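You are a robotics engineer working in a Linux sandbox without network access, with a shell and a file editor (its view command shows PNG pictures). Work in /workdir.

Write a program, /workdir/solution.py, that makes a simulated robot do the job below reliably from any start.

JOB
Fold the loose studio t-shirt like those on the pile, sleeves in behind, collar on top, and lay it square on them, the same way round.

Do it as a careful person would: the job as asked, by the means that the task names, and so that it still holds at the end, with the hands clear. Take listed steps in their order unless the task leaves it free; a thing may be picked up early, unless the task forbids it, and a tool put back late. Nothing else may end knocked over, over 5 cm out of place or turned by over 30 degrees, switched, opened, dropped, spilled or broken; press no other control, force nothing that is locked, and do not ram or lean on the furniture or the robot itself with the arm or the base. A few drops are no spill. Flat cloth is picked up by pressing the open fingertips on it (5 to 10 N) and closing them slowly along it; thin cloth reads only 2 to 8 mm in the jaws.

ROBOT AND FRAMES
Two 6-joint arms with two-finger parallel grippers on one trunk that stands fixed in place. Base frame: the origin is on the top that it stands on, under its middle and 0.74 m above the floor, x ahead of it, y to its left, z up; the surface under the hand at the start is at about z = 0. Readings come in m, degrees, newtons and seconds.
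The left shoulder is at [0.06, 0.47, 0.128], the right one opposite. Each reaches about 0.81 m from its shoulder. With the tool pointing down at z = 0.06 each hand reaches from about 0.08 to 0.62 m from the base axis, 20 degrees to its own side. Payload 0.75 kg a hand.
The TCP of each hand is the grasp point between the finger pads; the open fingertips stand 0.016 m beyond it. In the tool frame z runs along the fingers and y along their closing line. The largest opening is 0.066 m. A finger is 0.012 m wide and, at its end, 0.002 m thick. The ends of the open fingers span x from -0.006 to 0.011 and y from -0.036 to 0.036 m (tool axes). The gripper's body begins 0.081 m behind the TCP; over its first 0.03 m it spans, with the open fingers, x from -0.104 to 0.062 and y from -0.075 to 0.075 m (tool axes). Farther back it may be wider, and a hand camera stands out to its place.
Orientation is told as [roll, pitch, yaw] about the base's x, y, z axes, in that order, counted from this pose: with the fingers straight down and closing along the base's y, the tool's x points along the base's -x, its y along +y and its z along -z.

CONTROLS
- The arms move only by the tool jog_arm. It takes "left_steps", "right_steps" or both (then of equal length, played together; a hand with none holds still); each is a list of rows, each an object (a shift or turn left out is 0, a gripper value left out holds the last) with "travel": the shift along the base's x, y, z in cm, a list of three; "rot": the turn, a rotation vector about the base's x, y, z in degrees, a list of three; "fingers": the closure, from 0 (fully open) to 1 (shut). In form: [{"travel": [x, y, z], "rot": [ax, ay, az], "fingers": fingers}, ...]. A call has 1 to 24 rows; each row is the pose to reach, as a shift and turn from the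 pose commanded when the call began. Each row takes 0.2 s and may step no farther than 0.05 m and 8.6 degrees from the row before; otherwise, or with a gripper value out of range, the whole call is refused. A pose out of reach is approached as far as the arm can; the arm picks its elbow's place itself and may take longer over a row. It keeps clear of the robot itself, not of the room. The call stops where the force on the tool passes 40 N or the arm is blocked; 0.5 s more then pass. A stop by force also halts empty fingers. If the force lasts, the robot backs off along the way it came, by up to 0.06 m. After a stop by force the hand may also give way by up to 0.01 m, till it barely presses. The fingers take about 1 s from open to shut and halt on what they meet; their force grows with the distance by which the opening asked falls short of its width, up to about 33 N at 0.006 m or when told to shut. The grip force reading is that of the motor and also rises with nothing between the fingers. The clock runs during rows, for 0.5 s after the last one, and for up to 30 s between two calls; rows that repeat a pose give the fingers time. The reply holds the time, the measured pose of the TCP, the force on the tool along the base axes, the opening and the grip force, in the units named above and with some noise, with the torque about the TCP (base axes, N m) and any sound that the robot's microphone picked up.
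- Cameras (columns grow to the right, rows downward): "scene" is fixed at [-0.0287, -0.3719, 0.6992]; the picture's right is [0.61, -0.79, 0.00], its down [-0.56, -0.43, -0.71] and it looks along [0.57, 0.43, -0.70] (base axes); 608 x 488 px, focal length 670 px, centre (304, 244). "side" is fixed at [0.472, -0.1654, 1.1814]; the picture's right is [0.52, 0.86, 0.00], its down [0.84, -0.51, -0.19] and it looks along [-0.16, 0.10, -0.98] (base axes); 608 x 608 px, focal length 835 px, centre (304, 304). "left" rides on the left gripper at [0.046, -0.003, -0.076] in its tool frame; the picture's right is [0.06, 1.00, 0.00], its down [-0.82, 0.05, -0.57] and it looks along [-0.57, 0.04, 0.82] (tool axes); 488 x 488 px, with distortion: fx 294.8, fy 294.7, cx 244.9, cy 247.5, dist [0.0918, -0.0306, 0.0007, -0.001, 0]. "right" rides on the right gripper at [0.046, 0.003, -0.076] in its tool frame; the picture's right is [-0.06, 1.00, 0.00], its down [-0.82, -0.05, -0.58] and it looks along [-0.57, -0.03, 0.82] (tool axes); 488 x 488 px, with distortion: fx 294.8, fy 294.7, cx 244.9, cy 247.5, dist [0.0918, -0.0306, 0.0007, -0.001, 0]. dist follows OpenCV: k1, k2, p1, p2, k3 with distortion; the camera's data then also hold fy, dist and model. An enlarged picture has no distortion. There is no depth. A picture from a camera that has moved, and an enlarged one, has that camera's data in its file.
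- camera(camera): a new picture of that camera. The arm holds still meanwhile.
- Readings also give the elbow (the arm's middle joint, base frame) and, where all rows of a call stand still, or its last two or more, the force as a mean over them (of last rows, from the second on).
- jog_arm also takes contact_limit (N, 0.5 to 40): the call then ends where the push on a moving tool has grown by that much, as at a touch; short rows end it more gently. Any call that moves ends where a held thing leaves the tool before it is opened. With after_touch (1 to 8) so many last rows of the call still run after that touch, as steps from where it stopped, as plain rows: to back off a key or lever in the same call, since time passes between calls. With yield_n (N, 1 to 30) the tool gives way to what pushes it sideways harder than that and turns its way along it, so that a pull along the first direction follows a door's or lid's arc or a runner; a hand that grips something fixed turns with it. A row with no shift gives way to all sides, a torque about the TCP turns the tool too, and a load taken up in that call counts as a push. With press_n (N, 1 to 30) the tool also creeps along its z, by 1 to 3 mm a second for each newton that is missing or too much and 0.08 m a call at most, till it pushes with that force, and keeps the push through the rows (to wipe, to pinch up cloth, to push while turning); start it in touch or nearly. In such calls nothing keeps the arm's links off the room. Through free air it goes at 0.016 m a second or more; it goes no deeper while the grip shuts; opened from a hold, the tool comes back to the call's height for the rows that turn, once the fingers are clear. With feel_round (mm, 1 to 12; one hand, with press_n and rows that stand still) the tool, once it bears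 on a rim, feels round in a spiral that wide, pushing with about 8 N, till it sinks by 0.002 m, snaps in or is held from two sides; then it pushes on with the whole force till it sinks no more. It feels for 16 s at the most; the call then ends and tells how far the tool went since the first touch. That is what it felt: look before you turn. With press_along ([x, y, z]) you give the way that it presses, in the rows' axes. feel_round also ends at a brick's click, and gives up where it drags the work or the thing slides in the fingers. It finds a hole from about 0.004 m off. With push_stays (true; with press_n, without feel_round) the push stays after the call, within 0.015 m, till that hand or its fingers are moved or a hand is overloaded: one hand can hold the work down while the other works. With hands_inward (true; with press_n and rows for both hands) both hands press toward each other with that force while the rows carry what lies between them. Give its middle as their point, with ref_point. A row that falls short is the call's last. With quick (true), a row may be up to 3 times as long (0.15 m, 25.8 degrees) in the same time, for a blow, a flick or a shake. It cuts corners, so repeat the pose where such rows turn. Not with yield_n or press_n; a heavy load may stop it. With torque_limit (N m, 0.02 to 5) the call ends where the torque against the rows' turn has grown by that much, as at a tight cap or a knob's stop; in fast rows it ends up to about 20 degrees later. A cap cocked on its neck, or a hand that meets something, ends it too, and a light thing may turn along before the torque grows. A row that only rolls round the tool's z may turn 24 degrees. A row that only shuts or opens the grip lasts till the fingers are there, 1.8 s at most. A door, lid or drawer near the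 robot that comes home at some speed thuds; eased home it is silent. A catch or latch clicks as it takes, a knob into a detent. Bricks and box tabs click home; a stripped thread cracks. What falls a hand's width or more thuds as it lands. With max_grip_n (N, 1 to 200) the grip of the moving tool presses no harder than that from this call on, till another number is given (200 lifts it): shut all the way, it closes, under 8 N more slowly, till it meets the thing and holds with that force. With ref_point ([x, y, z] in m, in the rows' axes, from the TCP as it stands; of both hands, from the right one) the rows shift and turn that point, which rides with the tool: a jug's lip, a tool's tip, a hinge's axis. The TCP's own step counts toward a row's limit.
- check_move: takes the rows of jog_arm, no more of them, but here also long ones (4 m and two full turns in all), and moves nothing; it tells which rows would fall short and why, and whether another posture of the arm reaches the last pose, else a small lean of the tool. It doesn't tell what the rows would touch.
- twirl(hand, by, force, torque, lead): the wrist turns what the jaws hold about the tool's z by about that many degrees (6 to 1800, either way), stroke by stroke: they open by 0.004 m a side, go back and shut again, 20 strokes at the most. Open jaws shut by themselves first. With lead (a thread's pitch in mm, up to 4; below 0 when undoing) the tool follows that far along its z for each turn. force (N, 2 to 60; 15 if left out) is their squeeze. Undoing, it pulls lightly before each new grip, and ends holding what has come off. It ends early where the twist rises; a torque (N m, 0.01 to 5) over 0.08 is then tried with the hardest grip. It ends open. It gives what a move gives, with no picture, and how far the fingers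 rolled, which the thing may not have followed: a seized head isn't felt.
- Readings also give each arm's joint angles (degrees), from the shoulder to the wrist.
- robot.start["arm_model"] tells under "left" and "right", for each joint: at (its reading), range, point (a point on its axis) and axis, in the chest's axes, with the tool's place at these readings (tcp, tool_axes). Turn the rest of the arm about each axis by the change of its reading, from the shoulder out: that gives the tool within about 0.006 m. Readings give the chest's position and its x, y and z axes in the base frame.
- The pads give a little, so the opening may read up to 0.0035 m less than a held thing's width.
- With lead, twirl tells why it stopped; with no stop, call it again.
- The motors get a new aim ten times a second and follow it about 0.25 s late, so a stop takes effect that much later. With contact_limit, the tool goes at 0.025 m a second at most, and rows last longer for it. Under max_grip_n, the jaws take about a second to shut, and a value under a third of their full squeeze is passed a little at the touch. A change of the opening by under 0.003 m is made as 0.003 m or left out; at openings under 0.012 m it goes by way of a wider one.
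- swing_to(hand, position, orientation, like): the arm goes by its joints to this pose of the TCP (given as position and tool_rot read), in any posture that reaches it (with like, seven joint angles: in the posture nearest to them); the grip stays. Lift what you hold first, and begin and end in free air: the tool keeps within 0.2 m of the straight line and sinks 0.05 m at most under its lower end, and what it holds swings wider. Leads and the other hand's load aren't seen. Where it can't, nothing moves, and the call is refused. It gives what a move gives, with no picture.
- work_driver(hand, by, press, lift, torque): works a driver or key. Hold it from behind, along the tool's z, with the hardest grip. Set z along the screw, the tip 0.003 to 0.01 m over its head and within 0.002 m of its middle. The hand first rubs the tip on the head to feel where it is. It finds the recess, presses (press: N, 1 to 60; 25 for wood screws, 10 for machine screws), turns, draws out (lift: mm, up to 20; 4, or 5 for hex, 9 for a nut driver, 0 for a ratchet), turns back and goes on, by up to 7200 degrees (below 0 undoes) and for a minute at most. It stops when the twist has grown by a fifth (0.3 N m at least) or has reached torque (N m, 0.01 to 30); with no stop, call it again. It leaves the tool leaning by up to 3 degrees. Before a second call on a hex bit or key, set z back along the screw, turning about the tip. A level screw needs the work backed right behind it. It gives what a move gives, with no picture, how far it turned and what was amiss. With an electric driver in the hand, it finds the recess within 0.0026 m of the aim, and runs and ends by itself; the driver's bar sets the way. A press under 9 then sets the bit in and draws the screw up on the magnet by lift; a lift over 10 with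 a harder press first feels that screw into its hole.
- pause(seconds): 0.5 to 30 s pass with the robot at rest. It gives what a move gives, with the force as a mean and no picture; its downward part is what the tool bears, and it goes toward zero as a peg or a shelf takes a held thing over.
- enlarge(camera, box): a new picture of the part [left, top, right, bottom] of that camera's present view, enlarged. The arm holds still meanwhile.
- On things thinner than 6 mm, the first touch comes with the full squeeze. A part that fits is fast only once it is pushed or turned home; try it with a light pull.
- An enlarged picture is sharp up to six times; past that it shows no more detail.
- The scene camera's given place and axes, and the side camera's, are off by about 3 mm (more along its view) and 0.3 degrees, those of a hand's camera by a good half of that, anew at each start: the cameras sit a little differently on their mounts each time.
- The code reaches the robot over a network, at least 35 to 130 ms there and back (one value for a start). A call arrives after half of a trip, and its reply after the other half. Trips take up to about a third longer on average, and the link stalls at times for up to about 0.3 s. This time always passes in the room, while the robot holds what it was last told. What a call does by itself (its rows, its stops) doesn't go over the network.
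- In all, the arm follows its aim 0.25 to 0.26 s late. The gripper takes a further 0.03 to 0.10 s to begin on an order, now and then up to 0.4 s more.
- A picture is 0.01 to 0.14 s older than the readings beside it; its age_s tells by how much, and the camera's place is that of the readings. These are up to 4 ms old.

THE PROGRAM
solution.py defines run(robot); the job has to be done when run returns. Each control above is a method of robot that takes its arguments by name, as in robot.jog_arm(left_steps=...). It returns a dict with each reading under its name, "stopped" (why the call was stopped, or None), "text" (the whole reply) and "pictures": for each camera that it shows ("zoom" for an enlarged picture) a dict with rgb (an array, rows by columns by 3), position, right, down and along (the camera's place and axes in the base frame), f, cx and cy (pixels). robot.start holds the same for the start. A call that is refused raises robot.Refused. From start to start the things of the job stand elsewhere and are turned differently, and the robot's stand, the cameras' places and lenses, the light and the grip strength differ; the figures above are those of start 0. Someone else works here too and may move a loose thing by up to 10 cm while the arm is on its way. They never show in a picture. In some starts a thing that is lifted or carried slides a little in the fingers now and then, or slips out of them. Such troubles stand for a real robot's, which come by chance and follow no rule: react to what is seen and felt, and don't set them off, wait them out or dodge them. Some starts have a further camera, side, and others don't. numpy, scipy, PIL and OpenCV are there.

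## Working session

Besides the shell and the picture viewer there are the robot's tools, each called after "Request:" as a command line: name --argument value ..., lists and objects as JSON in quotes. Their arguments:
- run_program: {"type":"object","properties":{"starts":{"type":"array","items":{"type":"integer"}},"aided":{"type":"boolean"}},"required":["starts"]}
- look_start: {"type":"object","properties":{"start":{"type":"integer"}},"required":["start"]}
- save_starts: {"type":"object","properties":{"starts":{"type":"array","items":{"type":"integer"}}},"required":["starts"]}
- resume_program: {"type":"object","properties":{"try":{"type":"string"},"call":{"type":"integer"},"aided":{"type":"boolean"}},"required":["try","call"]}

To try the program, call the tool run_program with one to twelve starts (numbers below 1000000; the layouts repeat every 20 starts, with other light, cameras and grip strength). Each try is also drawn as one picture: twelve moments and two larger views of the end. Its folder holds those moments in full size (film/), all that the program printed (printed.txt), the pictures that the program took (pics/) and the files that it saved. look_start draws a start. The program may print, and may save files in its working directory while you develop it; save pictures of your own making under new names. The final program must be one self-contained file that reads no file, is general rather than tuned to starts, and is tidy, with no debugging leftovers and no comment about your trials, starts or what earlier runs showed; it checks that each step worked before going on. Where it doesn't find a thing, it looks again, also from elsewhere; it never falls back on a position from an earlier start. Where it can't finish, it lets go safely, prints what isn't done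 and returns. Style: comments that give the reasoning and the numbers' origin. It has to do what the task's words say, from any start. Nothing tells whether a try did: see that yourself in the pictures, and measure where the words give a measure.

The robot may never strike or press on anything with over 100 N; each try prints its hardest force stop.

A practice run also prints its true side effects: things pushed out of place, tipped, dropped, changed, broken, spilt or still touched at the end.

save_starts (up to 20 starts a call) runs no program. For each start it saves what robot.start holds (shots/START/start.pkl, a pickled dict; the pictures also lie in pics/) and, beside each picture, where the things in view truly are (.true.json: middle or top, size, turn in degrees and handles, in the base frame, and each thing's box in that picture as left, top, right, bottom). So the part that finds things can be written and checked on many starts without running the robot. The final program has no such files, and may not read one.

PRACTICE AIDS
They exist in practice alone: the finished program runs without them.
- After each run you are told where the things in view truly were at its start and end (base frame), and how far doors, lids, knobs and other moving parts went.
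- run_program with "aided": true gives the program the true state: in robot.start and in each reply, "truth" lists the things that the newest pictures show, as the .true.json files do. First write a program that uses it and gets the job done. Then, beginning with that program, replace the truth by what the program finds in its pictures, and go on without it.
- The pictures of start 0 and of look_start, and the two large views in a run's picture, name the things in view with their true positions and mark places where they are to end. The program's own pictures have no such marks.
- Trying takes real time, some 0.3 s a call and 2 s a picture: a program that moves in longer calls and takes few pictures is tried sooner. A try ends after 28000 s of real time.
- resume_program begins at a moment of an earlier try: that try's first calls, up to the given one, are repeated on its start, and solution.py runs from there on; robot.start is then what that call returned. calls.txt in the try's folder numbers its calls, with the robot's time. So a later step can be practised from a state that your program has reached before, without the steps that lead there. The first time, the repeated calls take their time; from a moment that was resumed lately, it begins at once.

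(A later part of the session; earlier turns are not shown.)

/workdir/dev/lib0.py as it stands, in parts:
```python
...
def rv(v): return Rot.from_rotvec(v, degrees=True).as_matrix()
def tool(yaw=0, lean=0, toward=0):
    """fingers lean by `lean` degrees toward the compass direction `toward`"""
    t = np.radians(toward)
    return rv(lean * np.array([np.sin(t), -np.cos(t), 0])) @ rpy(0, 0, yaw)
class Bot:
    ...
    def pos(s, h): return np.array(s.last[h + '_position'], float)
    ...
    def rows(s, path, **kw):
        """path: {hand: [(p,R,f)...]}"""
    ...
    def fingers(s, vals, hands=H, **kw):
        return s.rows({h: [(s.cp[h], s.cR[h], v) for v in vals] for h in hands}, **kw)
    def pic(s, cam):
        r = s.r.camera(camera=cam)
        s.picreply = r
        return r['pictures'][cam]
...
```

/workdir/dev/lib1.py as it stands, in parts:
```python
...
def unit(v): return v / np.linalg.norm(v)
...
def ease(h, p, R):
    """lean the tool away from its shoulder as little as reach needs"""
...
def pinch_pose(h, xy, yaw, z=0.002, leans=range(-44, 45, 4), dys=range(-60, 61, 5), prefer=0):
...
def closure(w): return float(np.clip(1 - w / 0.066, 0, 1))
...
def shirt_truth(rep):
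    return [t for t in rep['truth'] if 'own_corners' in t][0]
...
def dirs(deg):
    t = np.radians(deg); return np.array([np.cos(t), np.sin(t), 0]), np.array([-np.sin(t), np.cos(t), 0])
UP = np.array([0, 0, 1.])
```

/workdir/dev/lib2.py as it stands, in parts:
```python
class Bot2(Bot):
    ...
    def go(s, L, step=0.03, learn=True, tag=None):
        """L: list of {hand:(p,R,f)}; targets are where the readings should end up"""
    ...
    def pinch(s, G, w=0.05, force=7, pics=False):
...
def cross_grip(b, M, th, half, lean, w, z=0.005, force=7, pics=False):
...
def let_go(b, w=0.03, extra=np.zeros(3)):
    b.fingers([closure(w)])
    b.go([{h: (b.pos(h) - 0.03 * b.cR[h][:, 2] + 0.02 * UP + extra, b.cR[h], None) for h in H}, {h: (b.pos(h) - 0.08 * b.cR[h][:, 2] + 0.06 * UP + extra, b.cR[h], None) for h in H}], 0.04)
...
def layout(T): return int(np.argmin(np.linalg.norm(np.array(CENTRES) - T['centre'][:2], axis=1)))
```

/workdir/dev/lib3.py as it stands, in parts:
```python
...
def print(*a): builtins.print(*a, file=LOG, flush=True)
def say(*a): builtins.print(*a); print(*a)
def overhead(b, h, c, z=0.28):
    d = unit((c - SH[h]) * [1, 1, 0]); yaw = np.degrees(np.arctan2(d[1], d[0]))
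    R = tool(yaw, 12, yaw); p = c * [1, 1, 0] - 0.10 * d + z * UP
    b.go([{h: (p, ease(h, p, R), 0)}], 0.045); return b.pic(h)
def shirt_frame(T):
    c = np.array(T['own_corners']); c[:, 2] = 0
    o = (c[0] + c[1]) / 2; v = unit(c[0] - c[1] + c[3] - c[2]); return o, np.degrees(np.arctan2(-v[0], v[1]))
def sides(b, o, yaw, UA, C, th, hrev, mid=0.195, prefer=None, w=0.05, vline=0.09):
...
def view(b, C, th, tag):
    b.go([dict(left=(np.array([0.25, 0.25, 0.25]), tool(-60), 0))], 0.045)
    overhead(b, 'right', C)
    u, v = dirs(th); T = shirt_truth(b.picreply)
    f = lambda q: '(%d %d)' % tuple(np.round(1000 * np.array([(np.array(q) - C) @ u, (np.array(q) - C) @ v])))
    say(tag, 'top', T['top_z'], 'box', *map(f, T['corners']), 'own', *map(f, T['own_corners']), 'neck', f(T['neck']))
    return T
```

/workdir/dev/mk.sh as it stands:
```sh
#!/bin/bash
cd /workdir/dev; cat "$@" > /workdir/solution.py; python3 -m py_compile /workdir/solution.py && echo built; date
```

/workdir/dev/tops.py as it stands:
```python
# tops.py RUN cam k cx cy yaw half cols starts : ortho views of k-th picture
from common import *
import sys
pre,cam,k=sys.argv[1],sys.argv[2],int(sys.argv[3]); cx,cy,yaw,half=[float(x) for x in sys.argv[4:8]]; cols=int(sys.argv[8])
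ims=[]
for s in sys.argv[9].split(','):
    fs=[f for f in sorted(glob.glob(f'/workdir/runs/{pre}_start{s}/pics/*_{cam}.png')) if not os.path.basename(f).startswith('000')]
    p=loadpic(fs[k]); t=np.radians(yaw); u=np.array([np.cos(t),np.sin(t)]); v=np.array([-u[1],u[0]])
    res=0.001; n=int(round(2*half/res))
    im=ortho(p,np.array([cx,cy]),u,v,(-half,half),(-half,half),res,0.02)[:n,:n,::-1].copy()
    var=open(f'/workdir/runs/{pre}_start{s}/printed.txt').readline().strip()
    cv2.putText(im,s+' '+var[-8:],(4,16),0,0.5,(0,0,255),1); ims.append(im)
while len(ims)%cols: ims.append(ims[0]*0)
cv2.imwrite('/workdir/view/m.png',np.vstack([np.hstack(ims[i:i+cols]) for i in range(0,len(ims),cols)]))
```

View /workdir/view/a.png

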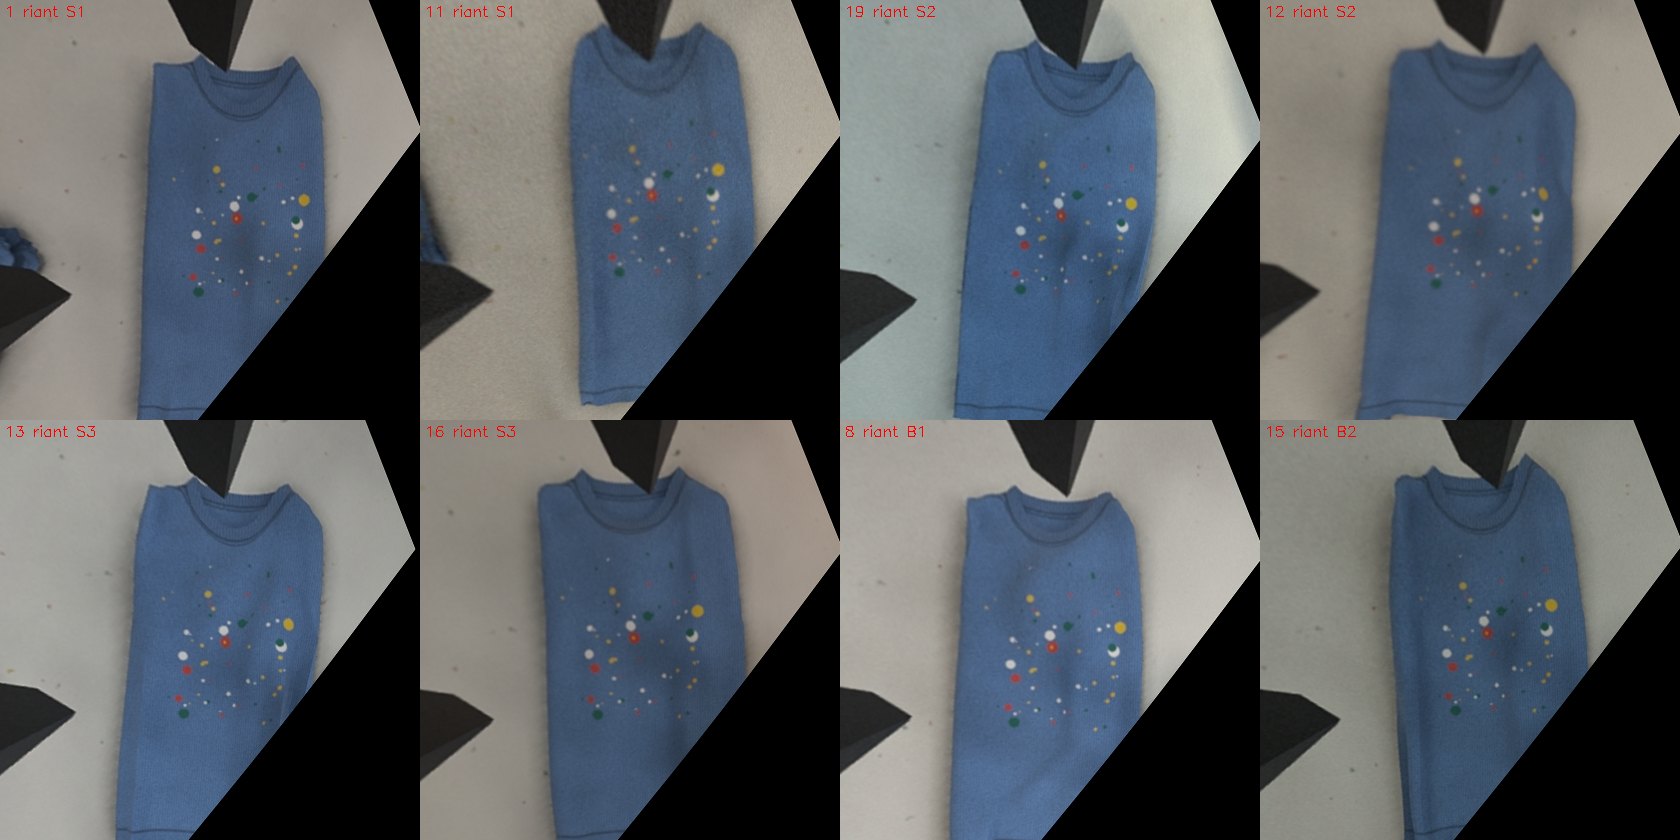

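View /workdir/view/m.png

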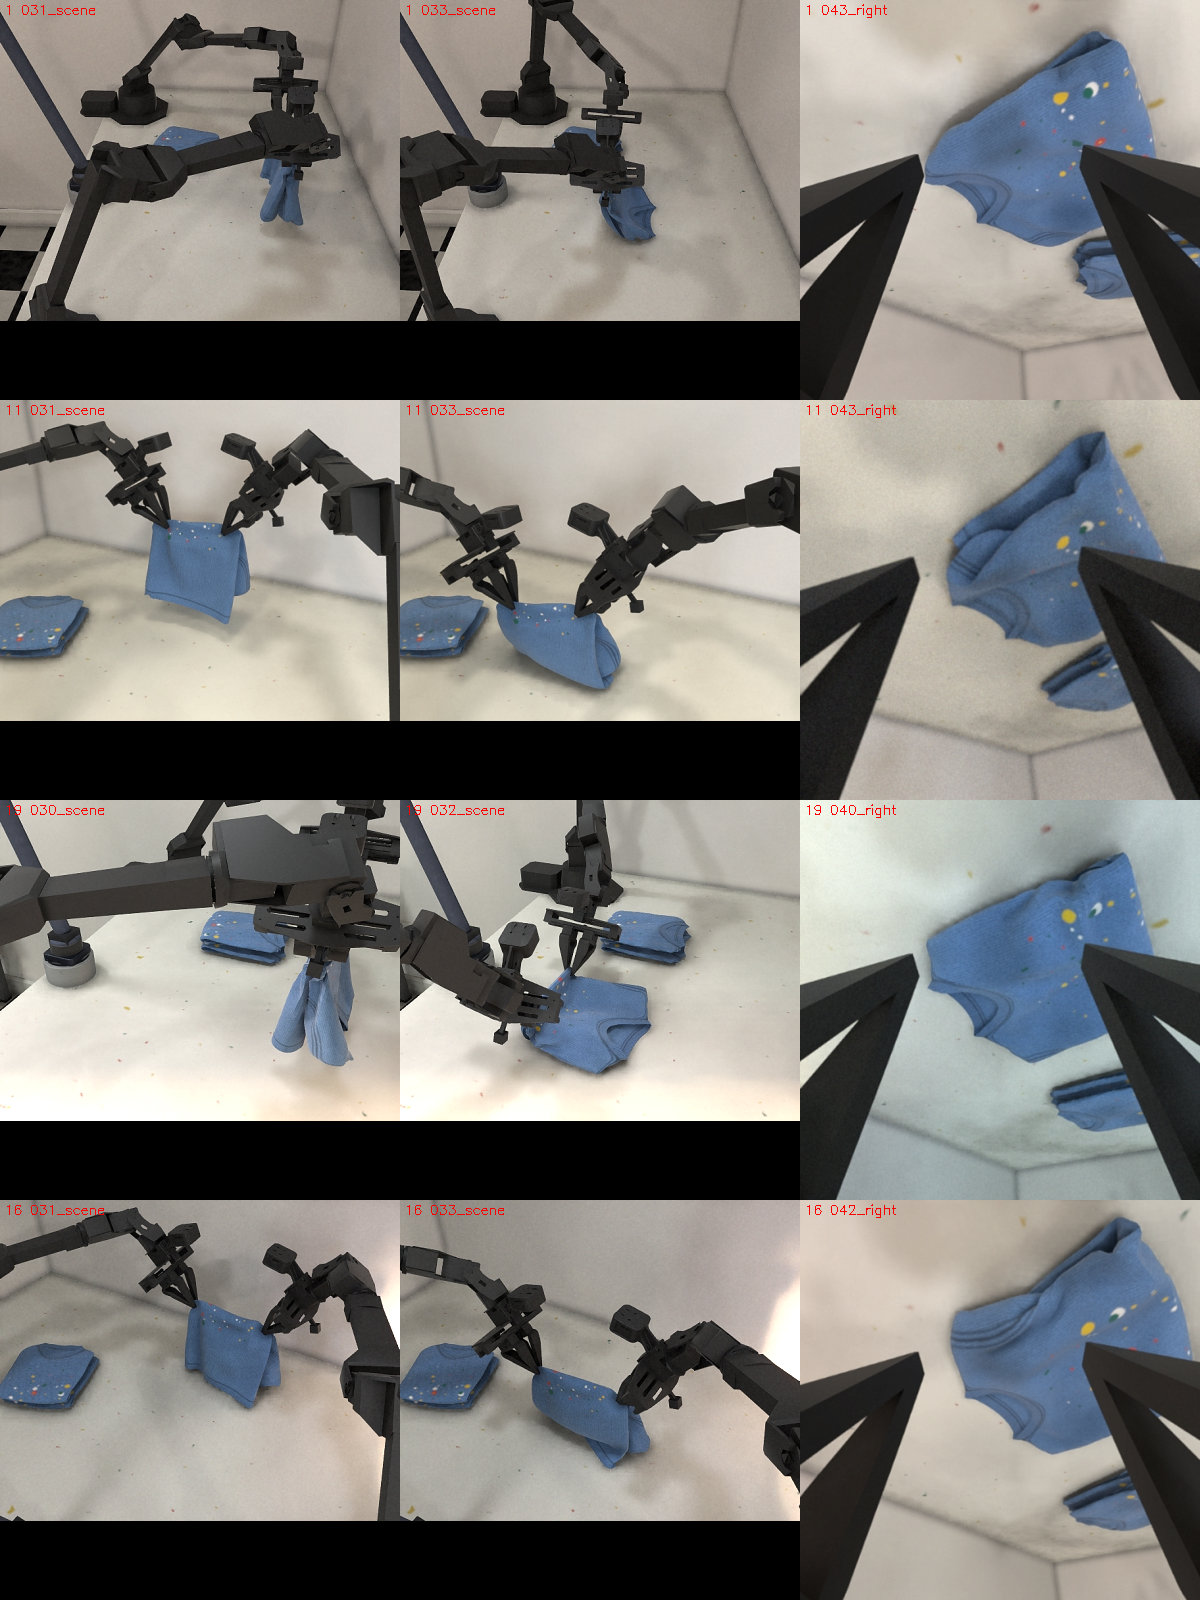

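```bash
cd /workdir/dev; sed -i 's/p = c \* \[1, 1, 0\] - 0.10 \* d + z \* UP/p = c * [1, 1, 0] - 0.135 * d + z * UP/; s/def overhead(b, h, c, z=0.28)/def overhead(b, h, c, z=0.30)/' lib3.py
cat > e8.py <<'EOF'
def run(robot):
    b = Bot2(robot)
    T = shirt_truth(robot.start); k = layout(T)
    inset, lay, du = {1: (0.03, 'n', 0), 19: (0.04, 'n', 0), 13: (0.05, 'n', 0), 11: (0.03, 'q', 0), 16: (0.04, 'q', 0), 8: (0.05, 'q', 0),
           15: (0.03, 'r', 0), 17: (0.04, 'r', 0), 2: (0.05, 'r', 0), 4: (0.04, 'r', 0.015), 6: (0.05, 'q', 0.015), 12: (0.055, 'r', 0.015)}[k]
    say('%d%s%d' % (inset * 1000, lay, du * 1000))
    o, yaw = shirt_frame(T)
    C = np.array([0.32, -0.09, 0]); th = 0; u, v = dirs(th)
    sides(b, o, yaw, {'left': 0.016, 'right': 0.358}, C, th, 0.165, vline=0.082)
    T = view(b, C, th, 'strip')
    N = np.array(T['neck']); N[2] = 0
    c = np.array(T['own_corners']); hem = (c[0] + c[1]) / 2 * [1, 1, 0]
    c = np.array(T['corners']); c[:, 2] = 0; c = c[np.argsort(c @ u)]; hem = c[:2].mean(0)
    u = unit(N - hem); th = np.degrees(np.arctan2(u[1], u[0])); u, v = dirs(th)
    D = np.array([0.36, -0.05, 0]); half = 0.083
    b.go([dict(right=(np.array([0.3, -0.3, 0.2]), tool(60), 0))], 0.045)
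    M = N - (0.192 - du) * u
    at0 = cross_grip(b, M, th, half - inset, 42, 0.066, z=0.006, force=9)
    say('half grip', *[b.last[h + '_grip_width'] for h in H])
    def at(D, th, lon, z, roll=0):
        w = at0(D, th, lon, z); Q = rv(-roll * dirs(th)[1])
        return {h: (p, ease(h, p, Q @ R), f) for h, (p, R, f) in w.items()}
    b.go([at(M, th, 0, 0.06)], tag='lift')
    th = 0; r = 30 if lay == 'r' else 0
    b.go([at(D, th, 0.04, 0.15), at(D, th, 0.10, 0.235 + du, r)], tag='hang'); b.pic('scene')
    if lay == 'q':
        P = [at(D, th, *x) for x in [(0.01, 0.205), (-0.07, 0.145), (-0.115, 0.08), (-0.125, 0.045)]]
        b.rows({h: [(w[h][0] + b.bias[h], w[h][1], None) for w in P] for h in H}, quick=True)
    else:
        b.go([at(D, th, *x, r) for x in [(0.01, 0.20), (-0.065, 0.145), (-0.11, 0.085), (-0.125, 0.045)]], 0.049, tag='down', learn=False)
    let_go(b, 0.02); T = view(b, D - [0.03, 0, 0], th, 'packet')
    overhead(b, 'right', D - [0.03, 0.04, 0], 0.15)
EOF
./mk.sh lib0.py lib1.py lib2.py lib3.py e8.py
```

```text
built
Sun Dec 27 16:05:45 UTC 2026
```

Request:
run_program --starts '[1,19,13,11,16,8,15,17,2,4,6,12]' --aided true

```text
start 1: the program ran to its end; ended at 60 s after 32 calls; force stops 0; side effects: none; picture: runs/009_start1/film.png
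truly, at the start (base frame, m): blue studio t-shirt middle [0.427, -0.1, 0.002], its own corners (two of the hem, then the upper outer ends) [[0.212, 0.036, 0.002], [0.233, -0.264, 0.003], [0.544, -0.322, 0.003], [0.512, 0.137, 0.003]], the middle of its top edge [0.607, -0.087, 0.002], 100% lying open; folded blue t-shirt middle [0.249, 0.219, 0.03], turned -107.0 degrees; folded blue t-shirt middle [0.249, 0.21, 0.01], turned -110.0 degrees
truly, at the end (base frame, m): blue studio t-shirt middle [0.278, -0.026, 0.014], its own corners (two of the hem, then the upper outer ends) [[0.353, 0.04, 0.006], [0.334, -0.088, 0.004], [0.294, -0.031, 0.005], [0.352, -0.015, 0.001]], the middle of its top edge [0.394, -0.058, 0.002], 33% lying open; folded blue t-shirt middle [0.249, 0.219, 0.03], turned -107.0 degrees; folded blue t-shirt middle [0.249, 0.21, 0.01], turned -110.0 degrees
30n0
side grip 0.0033 0.0033
strip top 0.025 box (173 72) (-191 69) (-198 -98) (193 -67) own (-189 25) (-193 -40) (85 -11) (113 -48) neck (185 -15)
half grip 0.0084 0.0059
packet top 0.048 box (-119 113) (-137 -59) (66 -61) (44 128) own (23 90) (4 -38) (-36 19) (22 35) neck (64 -8)

start 19: the program ran to its end; ended at 55 s after 32 calls; force stops 0; side effects: none; picture: runs/009_start19/film.png
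truly, at the start (base frame, m): blue studio t-shirt middle [0.433, -0.141, 0.002], its own corners (two of the hem, then the upper outer ends) [[0.216, -0.007, 0.002], [0.241, -0.307, 0.002], [0.552, -0.362, 0.003], [0.515, 0.097, 0.003]], the middle of its top edge [0.612, -0.126, 0.002], 100% lying open; folded blue t-shirt middle [0.299, 0.262, 0.03], turned -84.0 degrees; folded blue t-shirt middle [0.306, 0.259, 0.01], turned -87.0 degrees
truly, at the end (base frame, m): blue studio t-shirt middle [0.275, -0.049, 0.015], its own corners (two of the hem, then the upper outer ends) [[0.345, 0.041, 0.002], [0.339, -0.117, 0.006], [0.315, -0.074, 0.007], [0.325, -0.038, 0.006]], the middle of its top edge [0.39, -0.053, 0.002], 34% lying open; folded blue t-shirt middle [0.299, 0.262, 0.03], turned -84.0 degrees; folded blue t-shirt middle [0.306, 0.259, 0.01], turned -87.0 degrees
40n0
side grip 0.0034 0.004
strip top 0.024 box (-191 73) (-197 -105) (198 -80) (173 54) own (-191 32) (-193 -57) (83 -16) (111 -58) neck (183 -33)
half grip 0.0052 0.0065
packet top 0.051 box (34 110) (-128 89) (-135 -86) (23 -110) own (15 91) (9 -67) (-15 -24) (-5 12) neck (60 -3)

start 13: the program ran to its end; ended at 49 s after 32 calls; force stops 0; side effects: none; picture: runs/009_start13/film.png
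truly, at the start (base frame, m): blue studio t-shirt middle [0.398, -0.153, 0.002], its own corners (two of the hem, then the upper outer ends) [[0.187, -0.01, 0.002], [0.199, -0.311, 0.002], [0.507, -0.379, 0.003], [0.49, 0.081, 0.003]], the middle of its top edge [0.578, -0.146, 0.002], 100% lying open; folded blue t-shirt middle [0.223, 0.242, 0.03], turned -113.0 degrees; folded blue t-shirt middle [0.222, 0.233, 0.01], turned -116.0 degrees
truly, at the end (base frame, m): blue studio t-shirt middle [0.289, -0.045, 0.018], its own corners (two of the hem, then the upper outer ends) [[0.362, 0.024, 0.002], [0.343, -0.113, 0.008], [0.316, -0.052, 0.005], [0.366, 0.019, 0.007]], the middle of its top edge [0.358, -0.051, 0.01], 32% lying open; folded blue t-shirt middle [0.223, 0.242, 0.03], turned -113.0 degrees; folded blue t-shirt middle [0.222, 0.233, 0.01], turned -116.0 degrees
50n0
side grip 0.0032 0.0038
strip top 0.026 box (-191 80) (-199 -107) (195 -68) (169 64) own (-191 46) (-197 -53) (81 21) (111 -46) neck (181 -23)
half grip 0.0032 0.0068
packet top 0.056 box (34 125) (-108 94) (-124 -97) (45 -65) own (32 74) (13 -63) (-14 -2) (36 69) neck (28 -1)

start 11: the program ran to its end; ended at 60 s after 32 calls; force stops 0; side effects: none; picture: runs/009_start11/film.png
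truly, at the start (base frame, m): blue studio t-shirt middle [0.427, -0.15, 0.002], its own corners (two of the hem, then the upper outer ends) [[0.212, -0.014, 0.002], [0.233, -0.314, 0.003], [0.544, -0.372, 0.003], [0.512, 0.087, 0.003]], the middle of its top edge [0.607, -0.137, 0.002], 100% lying open; folded blue t-shirt middle [0.325, 0.23, 0.03], turned -65.0 degrees; folded blue t-shirt middle [0.332, 0.229, 0.01], turned -67.0 degrees
truly, at the end (base frame, m): blue studio t-shirt middle [0.282, -0.054, 0.019], its own corners (two of the hem, then the upper outer ends) [[0.339, 0.006, 0.009], [0.334, -0.098, 0.006], [0.284, -0.072, 0.013], [0.317, -0.057, 0.022]], the middle of its top edge [0.392, -0.083, 0.002], 32% lying open; folded blue t-shirt middle [0.325, 0.23, 0.03], turned -65.0 degrees; folded blue t-shirt middle [0.332, 0.229, 0.01], turned -67.0 degrees
30q0
side grip 0.003 0.0034
strip top 0.029 box (202 40) (-191 64) (-194 -110) (174 -86) own (-191 23) (-192 -80) (85 -6) (104 -59) neck (187 -10)
half grip 0.0066 0.0066
packet top 0.055 box (70 71) (-119 85) (-111 -96) (66 -82) own (9 56) (4 -48) (-46 -22) (-13 -7) neck (62 -33)

start 16: the program ran to its end; ended at 56 s after 32 calls; force stops 0; side effects: none; picture: runs/009_start16/film.png
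truly, at the start (base frame, m): blue studio t-shirt middle [0.35, -0.132, 0.002], its own corners (two of the hem, then the upper outer ends) [[0.133, 0.002, 0.002], [0.158, -0.298, 0.002], [0.469, -0.353, 0.003], [0.432, 0.106, 0.003]], the middle of its top edge [0.529, -0.117, 0.002], 100% lying open; folded blue t-shirt middle [0.325, 0.286, 0.03], turned -68.0 degrees; folded blue t-shirt middle [0.332, 0.287, 0.01], turned -70.0 degrees
truly, at the end (base frame, m): blue studio t-shirt middle [0.284, -0.055, 0.015], its own corners (two of the hem, then the upper outer ends) [[0.339, 0.009, 0.004], [0.356, -0.089, 0.002], [0.332, -0.131, 0.002], [0.339, -0.066, 0.003]], the middle of its top edge [0.4, -0.06, 0.002], 34% lying open; folded blue t-shirt middle [0.325, 0.286, 0.03], turned -68.0 degrees; folded blue t-shirt middle [0.332, 0.287, 0.01], turned -70.0 degrees
40q0
side grip 0.0048 0.0043
strip top 0.032 box (178 64) (-190 59) (-192 -104) (155 -101) own (-182 4) (-191 -90) (86 -14) (117 -30) neck (188 -5)
half grip 0.0067 0.005
packet top 0.046 box (-119 84) (-122 -97) (2 -136) (53 83) own (9 59) (26 -39) (2 -81) (9 -16) neck (70 -10)

start 8: the program ran to its end; ended at 58 s after 32 calls; force stops 0; side effects: none; picture: runs/009_start8/film.png
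truly, at the start (base frame, m): blue studio t-shirt middle [0.369, -0.095, 0.002], its own corners (two of the hem, then the upper outer ends) [[0.148, 0.03, 0.002], [0.183, -0.269, 0.002], [0.496, -0.312, 0.003], [0.442, 0.145, 0.003]], the middle of its top edge [0.548, -0.074, 0.002], 100% lying open; folded blue t-shirt middle [0.274, 0.321, 0.03], turned -95.0 degrees; folded blue t-shirt middle [0.279, 0.314, 0.01], turned -97.0 degrees
truly, at the end (base frame, m): blue studio t-shirt middle [0.28, -0.05, 0.018], its own corners (two of the hem, then the upper outer ends) [[0.319, 0.053, 0.01], [0.333, -0.094, 0.004], [0.329, -0.068, 0.002], [0.324, -0.041, 0.001]], the middle of its top edge [0.401, -0.047, 0.002], 33% lying open; folded blue t-shirt middle [0.274, 0.321, 0.03], turned -95.0 degrees; folded blue t-shirt middle [0.279, 0.314, 0.01], turned -97.0 degrees
50q0
side grip 0.0074 0.0038
strip top 0.025 box (176 63) (-189 75) (-192 -101) (202 -65) own (-188 35) (-188 -43) (91 4) (112 -51) neck (187 -16)
half grip 0.0058 0.0086
packet top 0.056 box (64 79) (-121 83) (-125 -82) (75 -64) own (-11 103) (3 -44) (-1 -18) (-6 9) neck (71 3)

start 15: the program ran to its end; ended at 62 s after 32 calls; force stops 0; side effects: none; picture: runs/009_start15/film.png
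truly, at the start (base frame, m): blue studio t-shirt middle [0.349, -0.095, 0.002], its own corners (two of the hem, then the upper outer ends) [[0.143, 0.054, 0.002], [0.145, -0.247, 0.002], [0.452, -0.324, 0.003], [0.448, 0.136, 0.003]], the middle of its top edge [0.529, -0.093, 0.002], 100% lying open; folded blue t-shirt middle [0.355, 0.353, 0.03], turned -117.0 degrees; folded blue t-shirt middle [0.352, 0.344, 0.01], turned -119.0 degrees
truly, at the end (base frame, m): blue studio t-shirt middle [0.267, -0.053, 0.02], its own corners (two of the hem, then the upper outer ends) [[0.301, 0.028, 0.01], [0.312, -0.097, 0.002], [0.292, -0.083, 0.025], [0.305, -0.035, 0.005]], the middle of its top edge [0.383, -0.067, 0.002], 34% lying open; folded blue t-shirt middle [0.355, 0.353, 0.03], turned -117.0 degrees; folded blue t-shirt middle [0.352, 0.344, 0.01], turned -119.0 degrees
30r0
side grip 0.004 0.0048
strip top 0.03 box (172 70) (-191 79) (-199 -112) (161 -95) own (-194 41) (-198 -77) (85 1) (110 -41) neck (183 -9)
half grip 0.0066 0.0055
packet top 0.083 box (-123 84) (-149 -101) (20 -106) (46 76) own (-29 78) (-18 -47) (-38 -33) (-25 15) neck (53 -17)

start 17: the program ran to its end; ended at 59 s after 32 calls; force stops 1, the hardest at 44 N; side effects: none; picture: runs/009_start17/film.png
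truly, at the start (base frame, m): blue studio t-shirt middle [0.423, -0.089, 0.002], its own corners (two of the hem, then the upper outer ends) [[0.201, 0.035, 0.002], [0.237, -0.263, 0.002], [0.551, -0.306, 0.003], [0.495, 0.151, 0.003]], the middle of its top edge [0.602, -0.068, 0.002], 100% lying open; folded blue t-shirt middle [0.307, 0.305, 0.03], turned -94.0 degrees; folded blue t-shirt middle [0.312, 0.298, 0.01], turned -96.0 degrees
truly, at the end (base frame, m): blue studio t-shirt middle [0.257, -0.047, 0.021], its own corners (two of the hem, then the upper outer ends) [[0.306, 0.024, 0.003], [0.316, -0.11, 0.004], [0.255, -0.054, 0.005], [0.299, -0.029, 0.005]], the middle of its top edge [0.364, -0.077, 0.002], 29% lying open; folded blue t-shirt middle [0.307, 0.305, 0.03], turned -94.0 degrees; folded blue t-shirt middle [0.312, 0.298, 0.01], turned -96.0 degrees
40r0
side grip 0.0048 0.0053
strip top 0.025 box (178 57) (-187 61) (-192 -112) (195 -76) own (-186 27) (-193 -71) (67 0) (111 -58) neck (185 -24)
half grip 0.0053 0.0062
packet top 0.079 box (-118 92) (-108 -87) (36 -80) (14 95) own (-24 74) (-14 -60) (-75 -4) (-31 21) neck (34 -27)

start 2: the program ran to its end; ended at 48 s after 32 calls; force stops 0; side effects: none; picture: runs/009_start2/film.png
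truly, at the start (base frame, m): blue studio t-shirt middle [0.302, -0.11, 0.002], its own corners (two of the hem, then the upper outer ends) [[0.106, 0.053, 0.002], [0.088, -0.248, 0.002], [0.388, -0.346, 0.003], [0.417, 0.113, 0.003]], the middle of its top edge [0.482, -0.121, 0.002], 100% lying open; folded blue t-shirt middle [0.308, 0.332, 0.03], turned -111.0 degrees; folded blue t-shirt middle [0.307, 0.323, 0.01], turned -113.0 degrees
truly, at the end (base frame, m): blue studio t-shirt middle [0.264, -0.049, 0.019], its own corners (two of the hem, then the upper outer ends) [[0.314, 0.048, 0.004], [0.325, -0.122, 0.002], [0.281, -0.115, 0.019], [0.316, -0.03, 0.001]], the middle of its top edge [0.377, -0.06, 0.002], 34% lying open; folded blue t-shirt middle [0.308, 0.332, 0.03], turned -111.0 degrees; folded blue t-shirt middle [0.307, 0.323, 0.01], turned -113.0 degrees
50r0
side grip 0.0035 0.0032
strip top 0.03 box (177 73) (-188 78) (-192 -104) (194 -52) own (-189 44) (-194 -72) (92 -18) (112 -51) neck (183 -11)
half grip 0.0065 0.0083
packet top 0.057 box (20 104) (-143 77) (-132 -70) (50 -73) own (-16 98) (-5 -72) (-49 -65) (-14 20) neck (47 -10)

start 4: the program ran to its end; ended at 58 s after 32 calls; force stops 0; side effects: none; picture: runs/009_start4/film.png
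truly, at the start (base frame, m): blue studio t-shirt middle [0.379, -0.144, 0.002], its own corners (two of the hem, then the upper outer ends) [[0.163, -0.008, 0.002], [0.185, -0.309, 0.002], [0.496, -0.366, 0.003], [0.463, 0.093, 0.003]], the middle of its top edge [0.558, -0.13, 0.002], 100% lying open; folded blue t-shirt middle [0.168, 0.162, 0.03], turned -70.0 degrees; folded blue t-shirt middle [0.175, 0.161, 0.01], turned -73.0 degrees
truly, at the end (base frame, m): blue studio t-shirt middle [0.28, -0.069, 0.023], its own corners (two of the hem, then the upper outer ends) [[0.284, -0.006, 0.002], [0.29, -0.136, 0.002], [0.286, -0.157, 0.001], [0.3, 0.05, 0.001]], the middle of its top edge [0.399, -0.11, 0.009], 35% lying open; folded blue t-shirt middle [0.168, 0.162, 0.03], turned -70.0 degrees; folded blue t-shirt middle [0.175, 0.161, 0.01], turned -73.0 degrees
40r15
side grip 0.004 0.0036
strip top 0.045 box (138 80) (-176 80) (-189 -89) (189 -46) own (-175 44) (-189 -78) (97 -18) (145 66) neck (155 8)
half grip 0.0061 0.0076
packet top 0.076 box (48 69) (-124 67) (-47 -139) (76 -111) own (-46 44) (-40 -86) (-44 -107) (-30 100) neck (69 -60)

start 6: the program ran to its end; ended at 54 s after 32 calls; force stops 0; side effects: none; picture: runs/009_start6/film.png
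truly, at the start (base frame, m): blue studio t-shirt middle [0.32, -0.099, 0.002], its own corners (two of the hem, then the upper outer ends) [[0.107, 0.04, 0.002], [0.124, -0.261, 0.003], [0.434, -0.323, 0.003], [0.407, 0.137, 0.003]], the middle of its top edge [0.5, -0.088, 0.002], 100% lying open; folded blue t-shirt middle [0.148, 0.265, 0.03], turned -81.0 degrees; folded blue t-shirt middle [0.155, 0.263, 0.01], turned -84.0 degrees
truly, at the end (base frame, m): blue studio t-shirt middle [0.274, -0.043, 0.014], its own corners (two of the hem, then the upper outer ends) [[0.353, 0.031, 0.007], [0.36, -0.109, 0.006], [0.302, -0.054, 0.02], [0.315, -0.019, 0.007]], the middle of its top edge [0.38, -0.047, 0.002], 33% lying open; folded blue t-shirt middle [0.148, 0.265, 0.03], turned -81.0 degrees; folded blue t-shirt middle [0.155, 0.263, 0.01], turned -84.0 degrees
50q15
side grip 0.0044 0.0031
strip top 0.025 box (-187 83) (-206 -95) (190 -80) (180 53) own (-186 39) (-201 -60) (79 3) (113 -36) neck (181 -29)
half grip 0.0044 0.0075
packet top 0.046 box (30 108) (-138 96) (-117 -102) (15 -105) own (23 81) (30 -59) (-28 -4) (-15 31) neck (50 3)

start 12: the program ran to its end; ended at 52 s after 32 calls; force stops 0; side effects: none; picture: runs/009_start12/film.png
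truly, at the start (base frame, m): blue studio t-shirt middle [0.37, -0.194, 0.002], its own corners (two of the hem, then the upper outer ends) [[0.149, -0.068, 0.002], [0.183, -0.368, 0.002], [0.496, -0.411, 0.003], [0.444, 0.046, 0.003]], the middle of its top edge [0.549, -0.174, 0.002], 100% lying open; folded blue t-shirt middle [0.264, 0.213, 0.03], turned -59.0 degrees; folded blue t-shirt middle [0.271, 0.21, 0.01], turned -62.0 degrees
truly, at the end (base frame, m): blue studio t-shirt middle [0.261, -0.047, 0.016], its own corners (two of the hem, then the upper outer ends) [[0.364, 0.028, 0.007], [0.345, -0.126, 0.014], [0.271, -0.075, 0.007], [0.281, -0.057, 0.005]], the middle of its top edge [0.363, -0.059, 0.004], 30% lying open; folded blue t-shirt middle [0.264, 0.213, 0.03], turned -59.0 degrees; folded blue t-shirt middle [0.271, 0.21, 0.01], turned -62.0 degrees
55r15
side grip 0.0032 0.0036
strip top 0.028 box (172 70) (-191 91) (-188 -108) (196 -61) own (-193 47) (-193 -74) (92 -10) (103 -44) neck (183 -10)
half grip 0.008 0.0072
packet top 0.052 box (-139 98) (-156 -75) (5 -105) (24 98) own (34 78) (15 -76) (-59 -25) (-49 -7) neck (33 -9)
```

```bash
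cd /workdir; python3 dev/tops.py 009 right -2 0.33 -0.05 0 0.16 3 1,19,13,11,16,8,15,17,2,4,6,12
```

```text
(no output)
```

View /workdir/view/m.png

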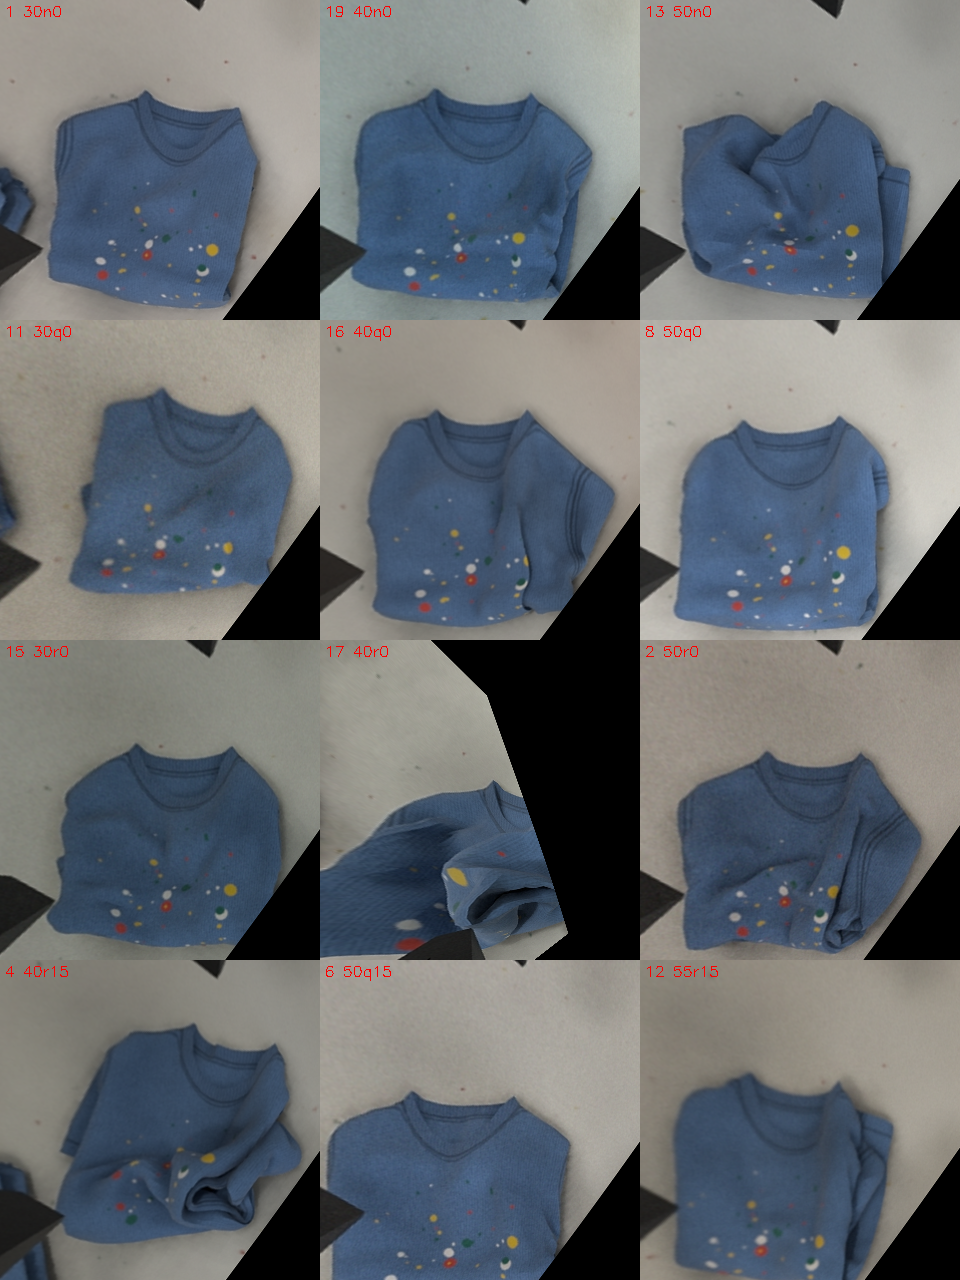

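```bash
cd /workdir; python3 dev/tops.py 009 right 0 0.33 -0.10 0 0.2 4 1,19,13,11,16,8,15,17,2,4,6,12; python3 -c "
import cv2
im=cv2.imread('/workdir/view/m.png'); 
import numpy as np
im=np.hstack([im[:,i*400+70:i*400+330] for i in range(4)]); im=np.hstack([im[:800,:],np.vstack([im[800:,:520],im[800:,520:]])]); cv2.imwrite('/workdir/view/m.png',np.clip(im*1.3,0,255).astype('uint8'))"; grep -hE "^\[(rev|m0|m1|mid|down)" runs/009_start16/log.txt runs/009_start4/log.txt runs/009_start1/log.txt| cut -c1-150 | grep -v "t=[345]"
```

```text
[rev] t=20.2 left p=[ 0.1358 -0.1831  0.1747] err=[-2.  2.  6.] w=0.0041 right p=[ 0.4801 -0.1871  0.168 ] err=[-0. -2. -0.] w=0.0043
[m0] t=21.1 left p=[ 0.1372 -0.1639  0.1532] err=[-1. -4. -4.] w=0.0041 right p=[ 0.4767 -0.1687  0.1701] err=[-4. -9. 14.] w=0.0043
[m1] t=22.4 left p=[ 0.1391 -0.1278  0.1328] err=[ 1. -3.  4.] w=0.0041 right p=[ 0.4809 -0.124   0.1283] err=[0. 1. 0.] w=0.0043
[mid] t=23.8 left p=[ 0.1351 -0.0545  0.0524] err=[ -3.   5. -22.] w=0.0041 right p=[ 0.4776 -0.06    0.0705] err=[-3.  0. -3.] w=0.0043
[down] t=24.9 left p=[ 0.1384 -0.0429  0.0335] err=[0. 2. 2.] w=0.0041 right p=[ 0.4826 -0.0447  0.0318] err=[2. 0. 1.] w=0.0043
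[rev] t=22.8 left p=[ 0.1369 -0.184   0.1646] err=[-1.  1. -1.] w=0.004 right p=[ 0.4796 -0.1855  0.1692] err=[-1. -1.  1.] w=0.0036
[m0] t=23.7 left p=[ 0.1354 -0.1628  0.1512] err=[-3. -3. -2.] w=0.004 right p=[ 0.4765 -0.1672  0.17  ] err=[-4. -7. 14.] w=0.0036
[m1] t=24.7 left p=[ 0.1385 -0.127   0.136 ] err=[ 1. -2. 10.] w=0.004 right p=[ 0.4808 -0.1256  0.1259] err=[ 0. -1. -2.] w=0.0036
[mid] t=26.1 left p=[ 0.138  -0.0555  0.0499] err=[  0.   4. -21.] w=0.004 right p=[ 0.481  -0.0582  0.0726] err=[ 0.  2. -0.] w=0.0036
[down] t=27.1 left p=[ 0.138  -0.0432  0.0283] err=[ 0.  2. -0.] w=0.004 right p=[ 0.4804 -0.0461  0.032 ] err=[-0. -1.  1.] w=0.0036
[rev] t=14.8 left p=[ 0.1378 -0.1846  0.1665] err=[-0.  0. -1.] w=0.0033 right p=[ 0.4729 -0.1894  0.1647] err=[-2. -3.  0.] w=0.0033
[m0] t=15.7 left p=[ 0.1356 -0.1636  0.1542] err=[-2. -4. -1.] w=0.0033 right p=[ 0.4717 -0.1654  0.1663] err=[-3. -4. 14.] w=0.0033
[m1] t=16.8 left p=[ 0.1384 -0.1272  0.1338] err=[ 0. -2.  6.] w=0.0033 right p=[ 0.474  -0.1279  0.124 ] err=[-1. -2. -0.] w=0.0033
[mid] t=18.2 left p=[ 0.1378 -0.056   0.0526] err=[ -0.   4. -20.] w=0.0033 right p=[ 0.4759 -0.0602  0.0683] err=[ 1.  1. -1.] w=0.0033
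[down] t=19.1 left p=[ 0.1377 -0.043   0.0321] err=[-0.  2.  1.] w=0.0033 right p=[ 0.4752 -0.0474  0.0286] err=[ 0. -1.  1.] w=0.0033
```

View /workdir/view/m.png

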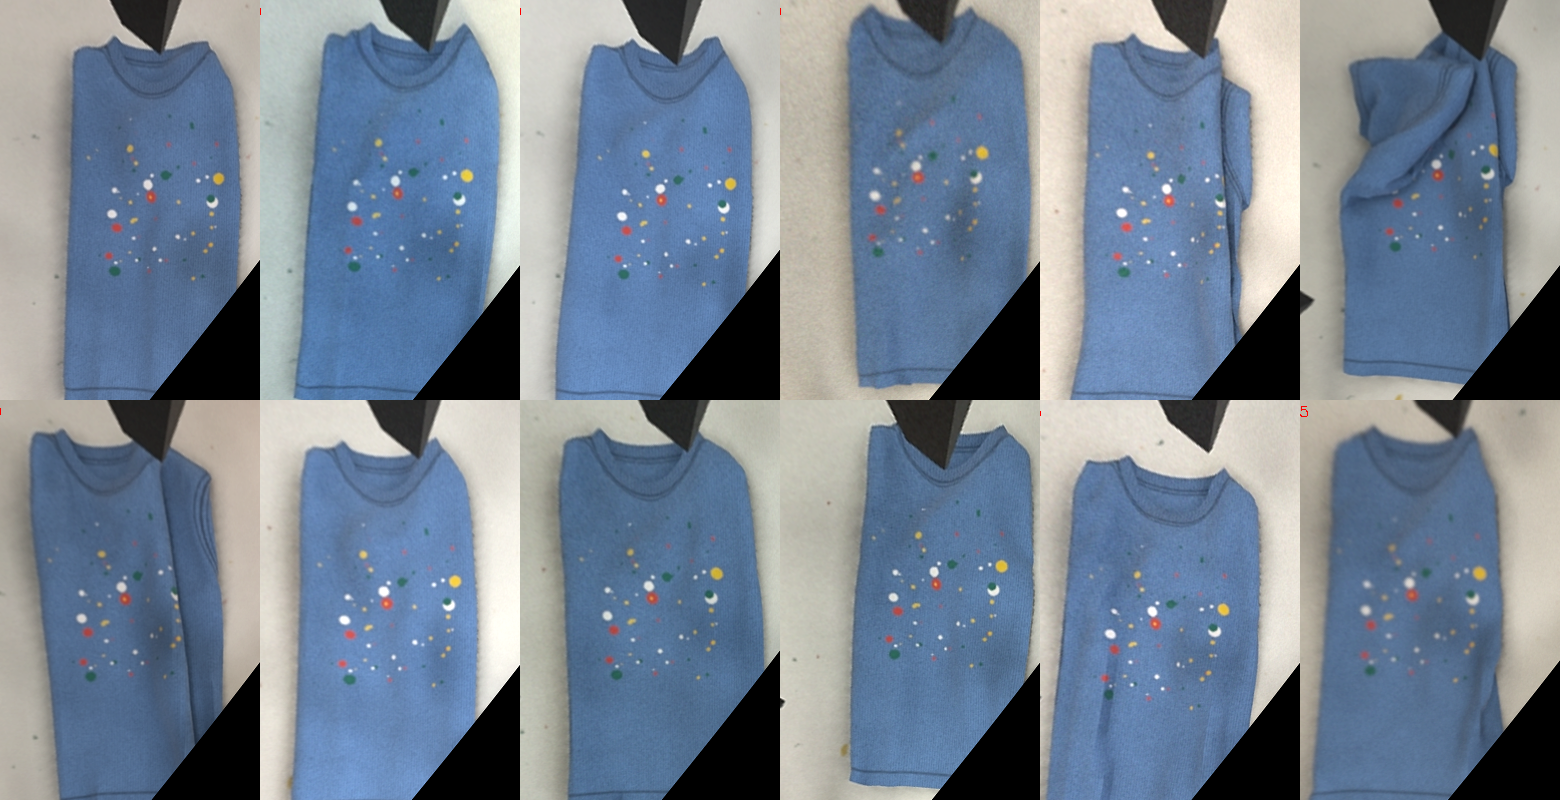

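```bash
cd /workdir/dev; cat > lib4.py <<'EOF'
def xy(q): return np.array([q[0], q[1], 0.])
def look(b, tag, c=None):
    b.go([dict(left=(np.array([0.25, 0.25, 0.25]), tool(-60), 0))], 0.045)
    overhead(b, 'right', c)
    T = shirt_truth(b.picreply)
    f = lambda q: '(%d %d)' % tuple(np.round(1000 * np.array(q[:2])))
    print(tag, 'top', T['top_z'], 'box', *map(f, T['corners']), 'own', *map(f, T['own_corners']), 'neck', f(T['neck']))
    return T
def tip(h, p, R, f=None):
    Q = ease(h, p - 0.016 * R[:, 2], R); return (p - 0.016 * Q[:, 2], Q, f)
def face_down(b, o, yaw, C, th, vline):
    """C: where the middle of the grip line ends"""
    u, v = dirs(yaw); UA = {'left': 0.016, 'right': 0.358}
    G = {h: pinch_pose(h, (o + UA[h] * u + vline * v)[:2], yaw) for h in H}
    b.pinch(G, 0.05); say('g1', *[b.last[h + '_grip_width'] for h in H])
    def at(C, th, lat, z):
        u, v = dirs(th)
        return {h: tip(h, C + (UA[h] - 0.195 + 0.003 * (1 if h == 'right' else -1)) * u + lat * v + z * UP, rv([0, 0, th - yaw]) @ G[h][1]) for h in H}
    C0 = o + 0.195 * u + vline * v; C1 = C + 0.27 * dirs(th)[1]
    b.go([at(C0 + (C1 - C0) * k, yaw + (th - yaw) * k, 0, z) for k, z in [(0, 0.045), (0.3, 0.14), (0.6, 0.22), (0.85, 0.28), (1, 0.32)]], 0.04, tag='hang')
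    b.go([at(C, th, 0.2, 0.27), at(C, th, 0.13, 0.19)], tag='a')
    b.go([at(C, th, 0.06, 0.11), at(C, th, 0.025, 0.06)], tag='b')
    b.go([at(C, th, 0, 0.018)], tag='down', learn=False)
    b.fingers([closure(0.03)])
    b.go([at(C, th, -0.012, 0.04), at(C, th, -0.012, 0.11)], 0.04)
def flap2(b, T, vline):
    c = [xy(q) for q in T['own_corners']]; N = xy(T['neck'])
    hem, sl = c[1], c[2]
    a = np.arctan2(*(N - hem)[1::-1]) + np.arctan2(0.1505, 0.385); th = np.degrees(a); u, v = dirs(th)
    o = hem - 0.1505 * v
    P = {'left': hem + 0.018 * u - 0.022 * v, 'right': sl - 0.012 * u - 0.03 * v}
    G = {h: pinch_pose(h, P[h][:2], th) for h in H}
    b.pinch(G, 0.036); say('g2', *[b.last[h + '_grip_width'] for h in H])
    r = {h: (P[h] - o) @ v - vline for h in H}
    def at(a, low=0.012):
        out = {}
        for h in H:
            rr = r[h] - 0.018 * a / 180
            out[h] = tip(h, P[h] + (rr * np.cos(np.radians(a)) - r[h]) * v + (0.75 * rr * np.sin(np.radians(a)) + low) * UP, G[h][1])
        return out
    b.go([at(20), at(45)], tag='up')
    b.go([at(70), at(95), at(120)], tag='over')
    b.go([at(145, 0.018), at(180, 0.018)], tag='down', learn=False)
    b.fingers([closure(0.03)])
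    b.go([{h: (b.pos(h) + 0.08 * UP - 0.012 * v, ease(h, b.pos(h) + 0.08 * UP, b.cR[h]), None) for h in H}], 0.03)
    return o, th
EOF
cat > e9.py <<'EOF'
def run(robot):
    b = Bot2(robot)
    T = shirt_truth(robot.start); k = layout(T)
    var, vline = {1: ('H', 0.082), 19: ('H', 0.082), 13: ('H', 0.088), 11: ('H', 0.088), 16: ('H', 0.082), 8: ('H', 0.076),
           15: ('C', 0.082), 17: ('C', 0.082), 2: ('C', 0.088), 4: ('C', 0.076), 6: ('H', 0.076), 12: ('H', 0.082)}[k]
    say(var, vline)
    o, yaw = shirt_frame(T)
    C = np.array([0.33, -0.19, 0]); M = C + [0, 0.09, 0]
    face_down(b, o, yaw, C, 0, vline)
    T = look(b, 'down', M + [0, 0.04, 0])
    b.go([dict(right=(np.array([0.35, -0.1, 0.2]), tool(0, 30, 30), 0))], 0.045)
    o, th = flap2(b, T, vline); u, v = dirs(th)
    T = look(b, 'strip', M); N = xy(T['neck'])
    b.go([dict(right=(np.array([0.3, -0.3, 0.2]), tool(60), 0))], 0.045)
    c = np.array([xy(q) for q in T['corners']]); c = c[np.argsort(c @ u)]; hem = c[:2].mean(0)
    u = unit(N - hem); th = np.degrees(np.arctan2(u[1], u[0])); u, v = dirs(th)
    if var == 'H':
        S = hem + 0.012 * u; sg = 1; L = 0.345; half = vline - 0.022
    else:
        S = N - 0.025 * u; sg = -1; L = 0.32; half = vline - 0.018
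    at = cross_grip(b, S, th, half, 38, 0.055, z=0.003)
    say('g3', *[b.last[h + '_grip_width'] for h in H])
    b.go([at(S, th, sg * 0.015, 0.06), at(S, th, sg * 0.06, 0.11)], tag='up')
    b.go([at(S, th, sg * 0.12, 0.145), at(S, th, sg * 0.19, 0.15), at(S, th, sg * 0.26, 0.12)], tag='over'); b.pic('scene')
    b.go([at(S, th, sg * (L - 0.03), 0.08), at(S, th, sg * L, 0.042)], tag='down', learn=False)
    let_go(b, 0.04, sg * 0.015 * u)
    Z = M + sg * 0.095 * u
    T = look(b, 'packet', Z); say('top', T['top_z'])
    overhead(b, 'right', Z - [0.0, 0.04, 0], 0.15)
EOF
./mk.sh lib0.py lib1.py lib2.py lib3.py lib4.py e9.py
```

```text
built
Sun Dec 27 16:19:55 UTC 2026
```

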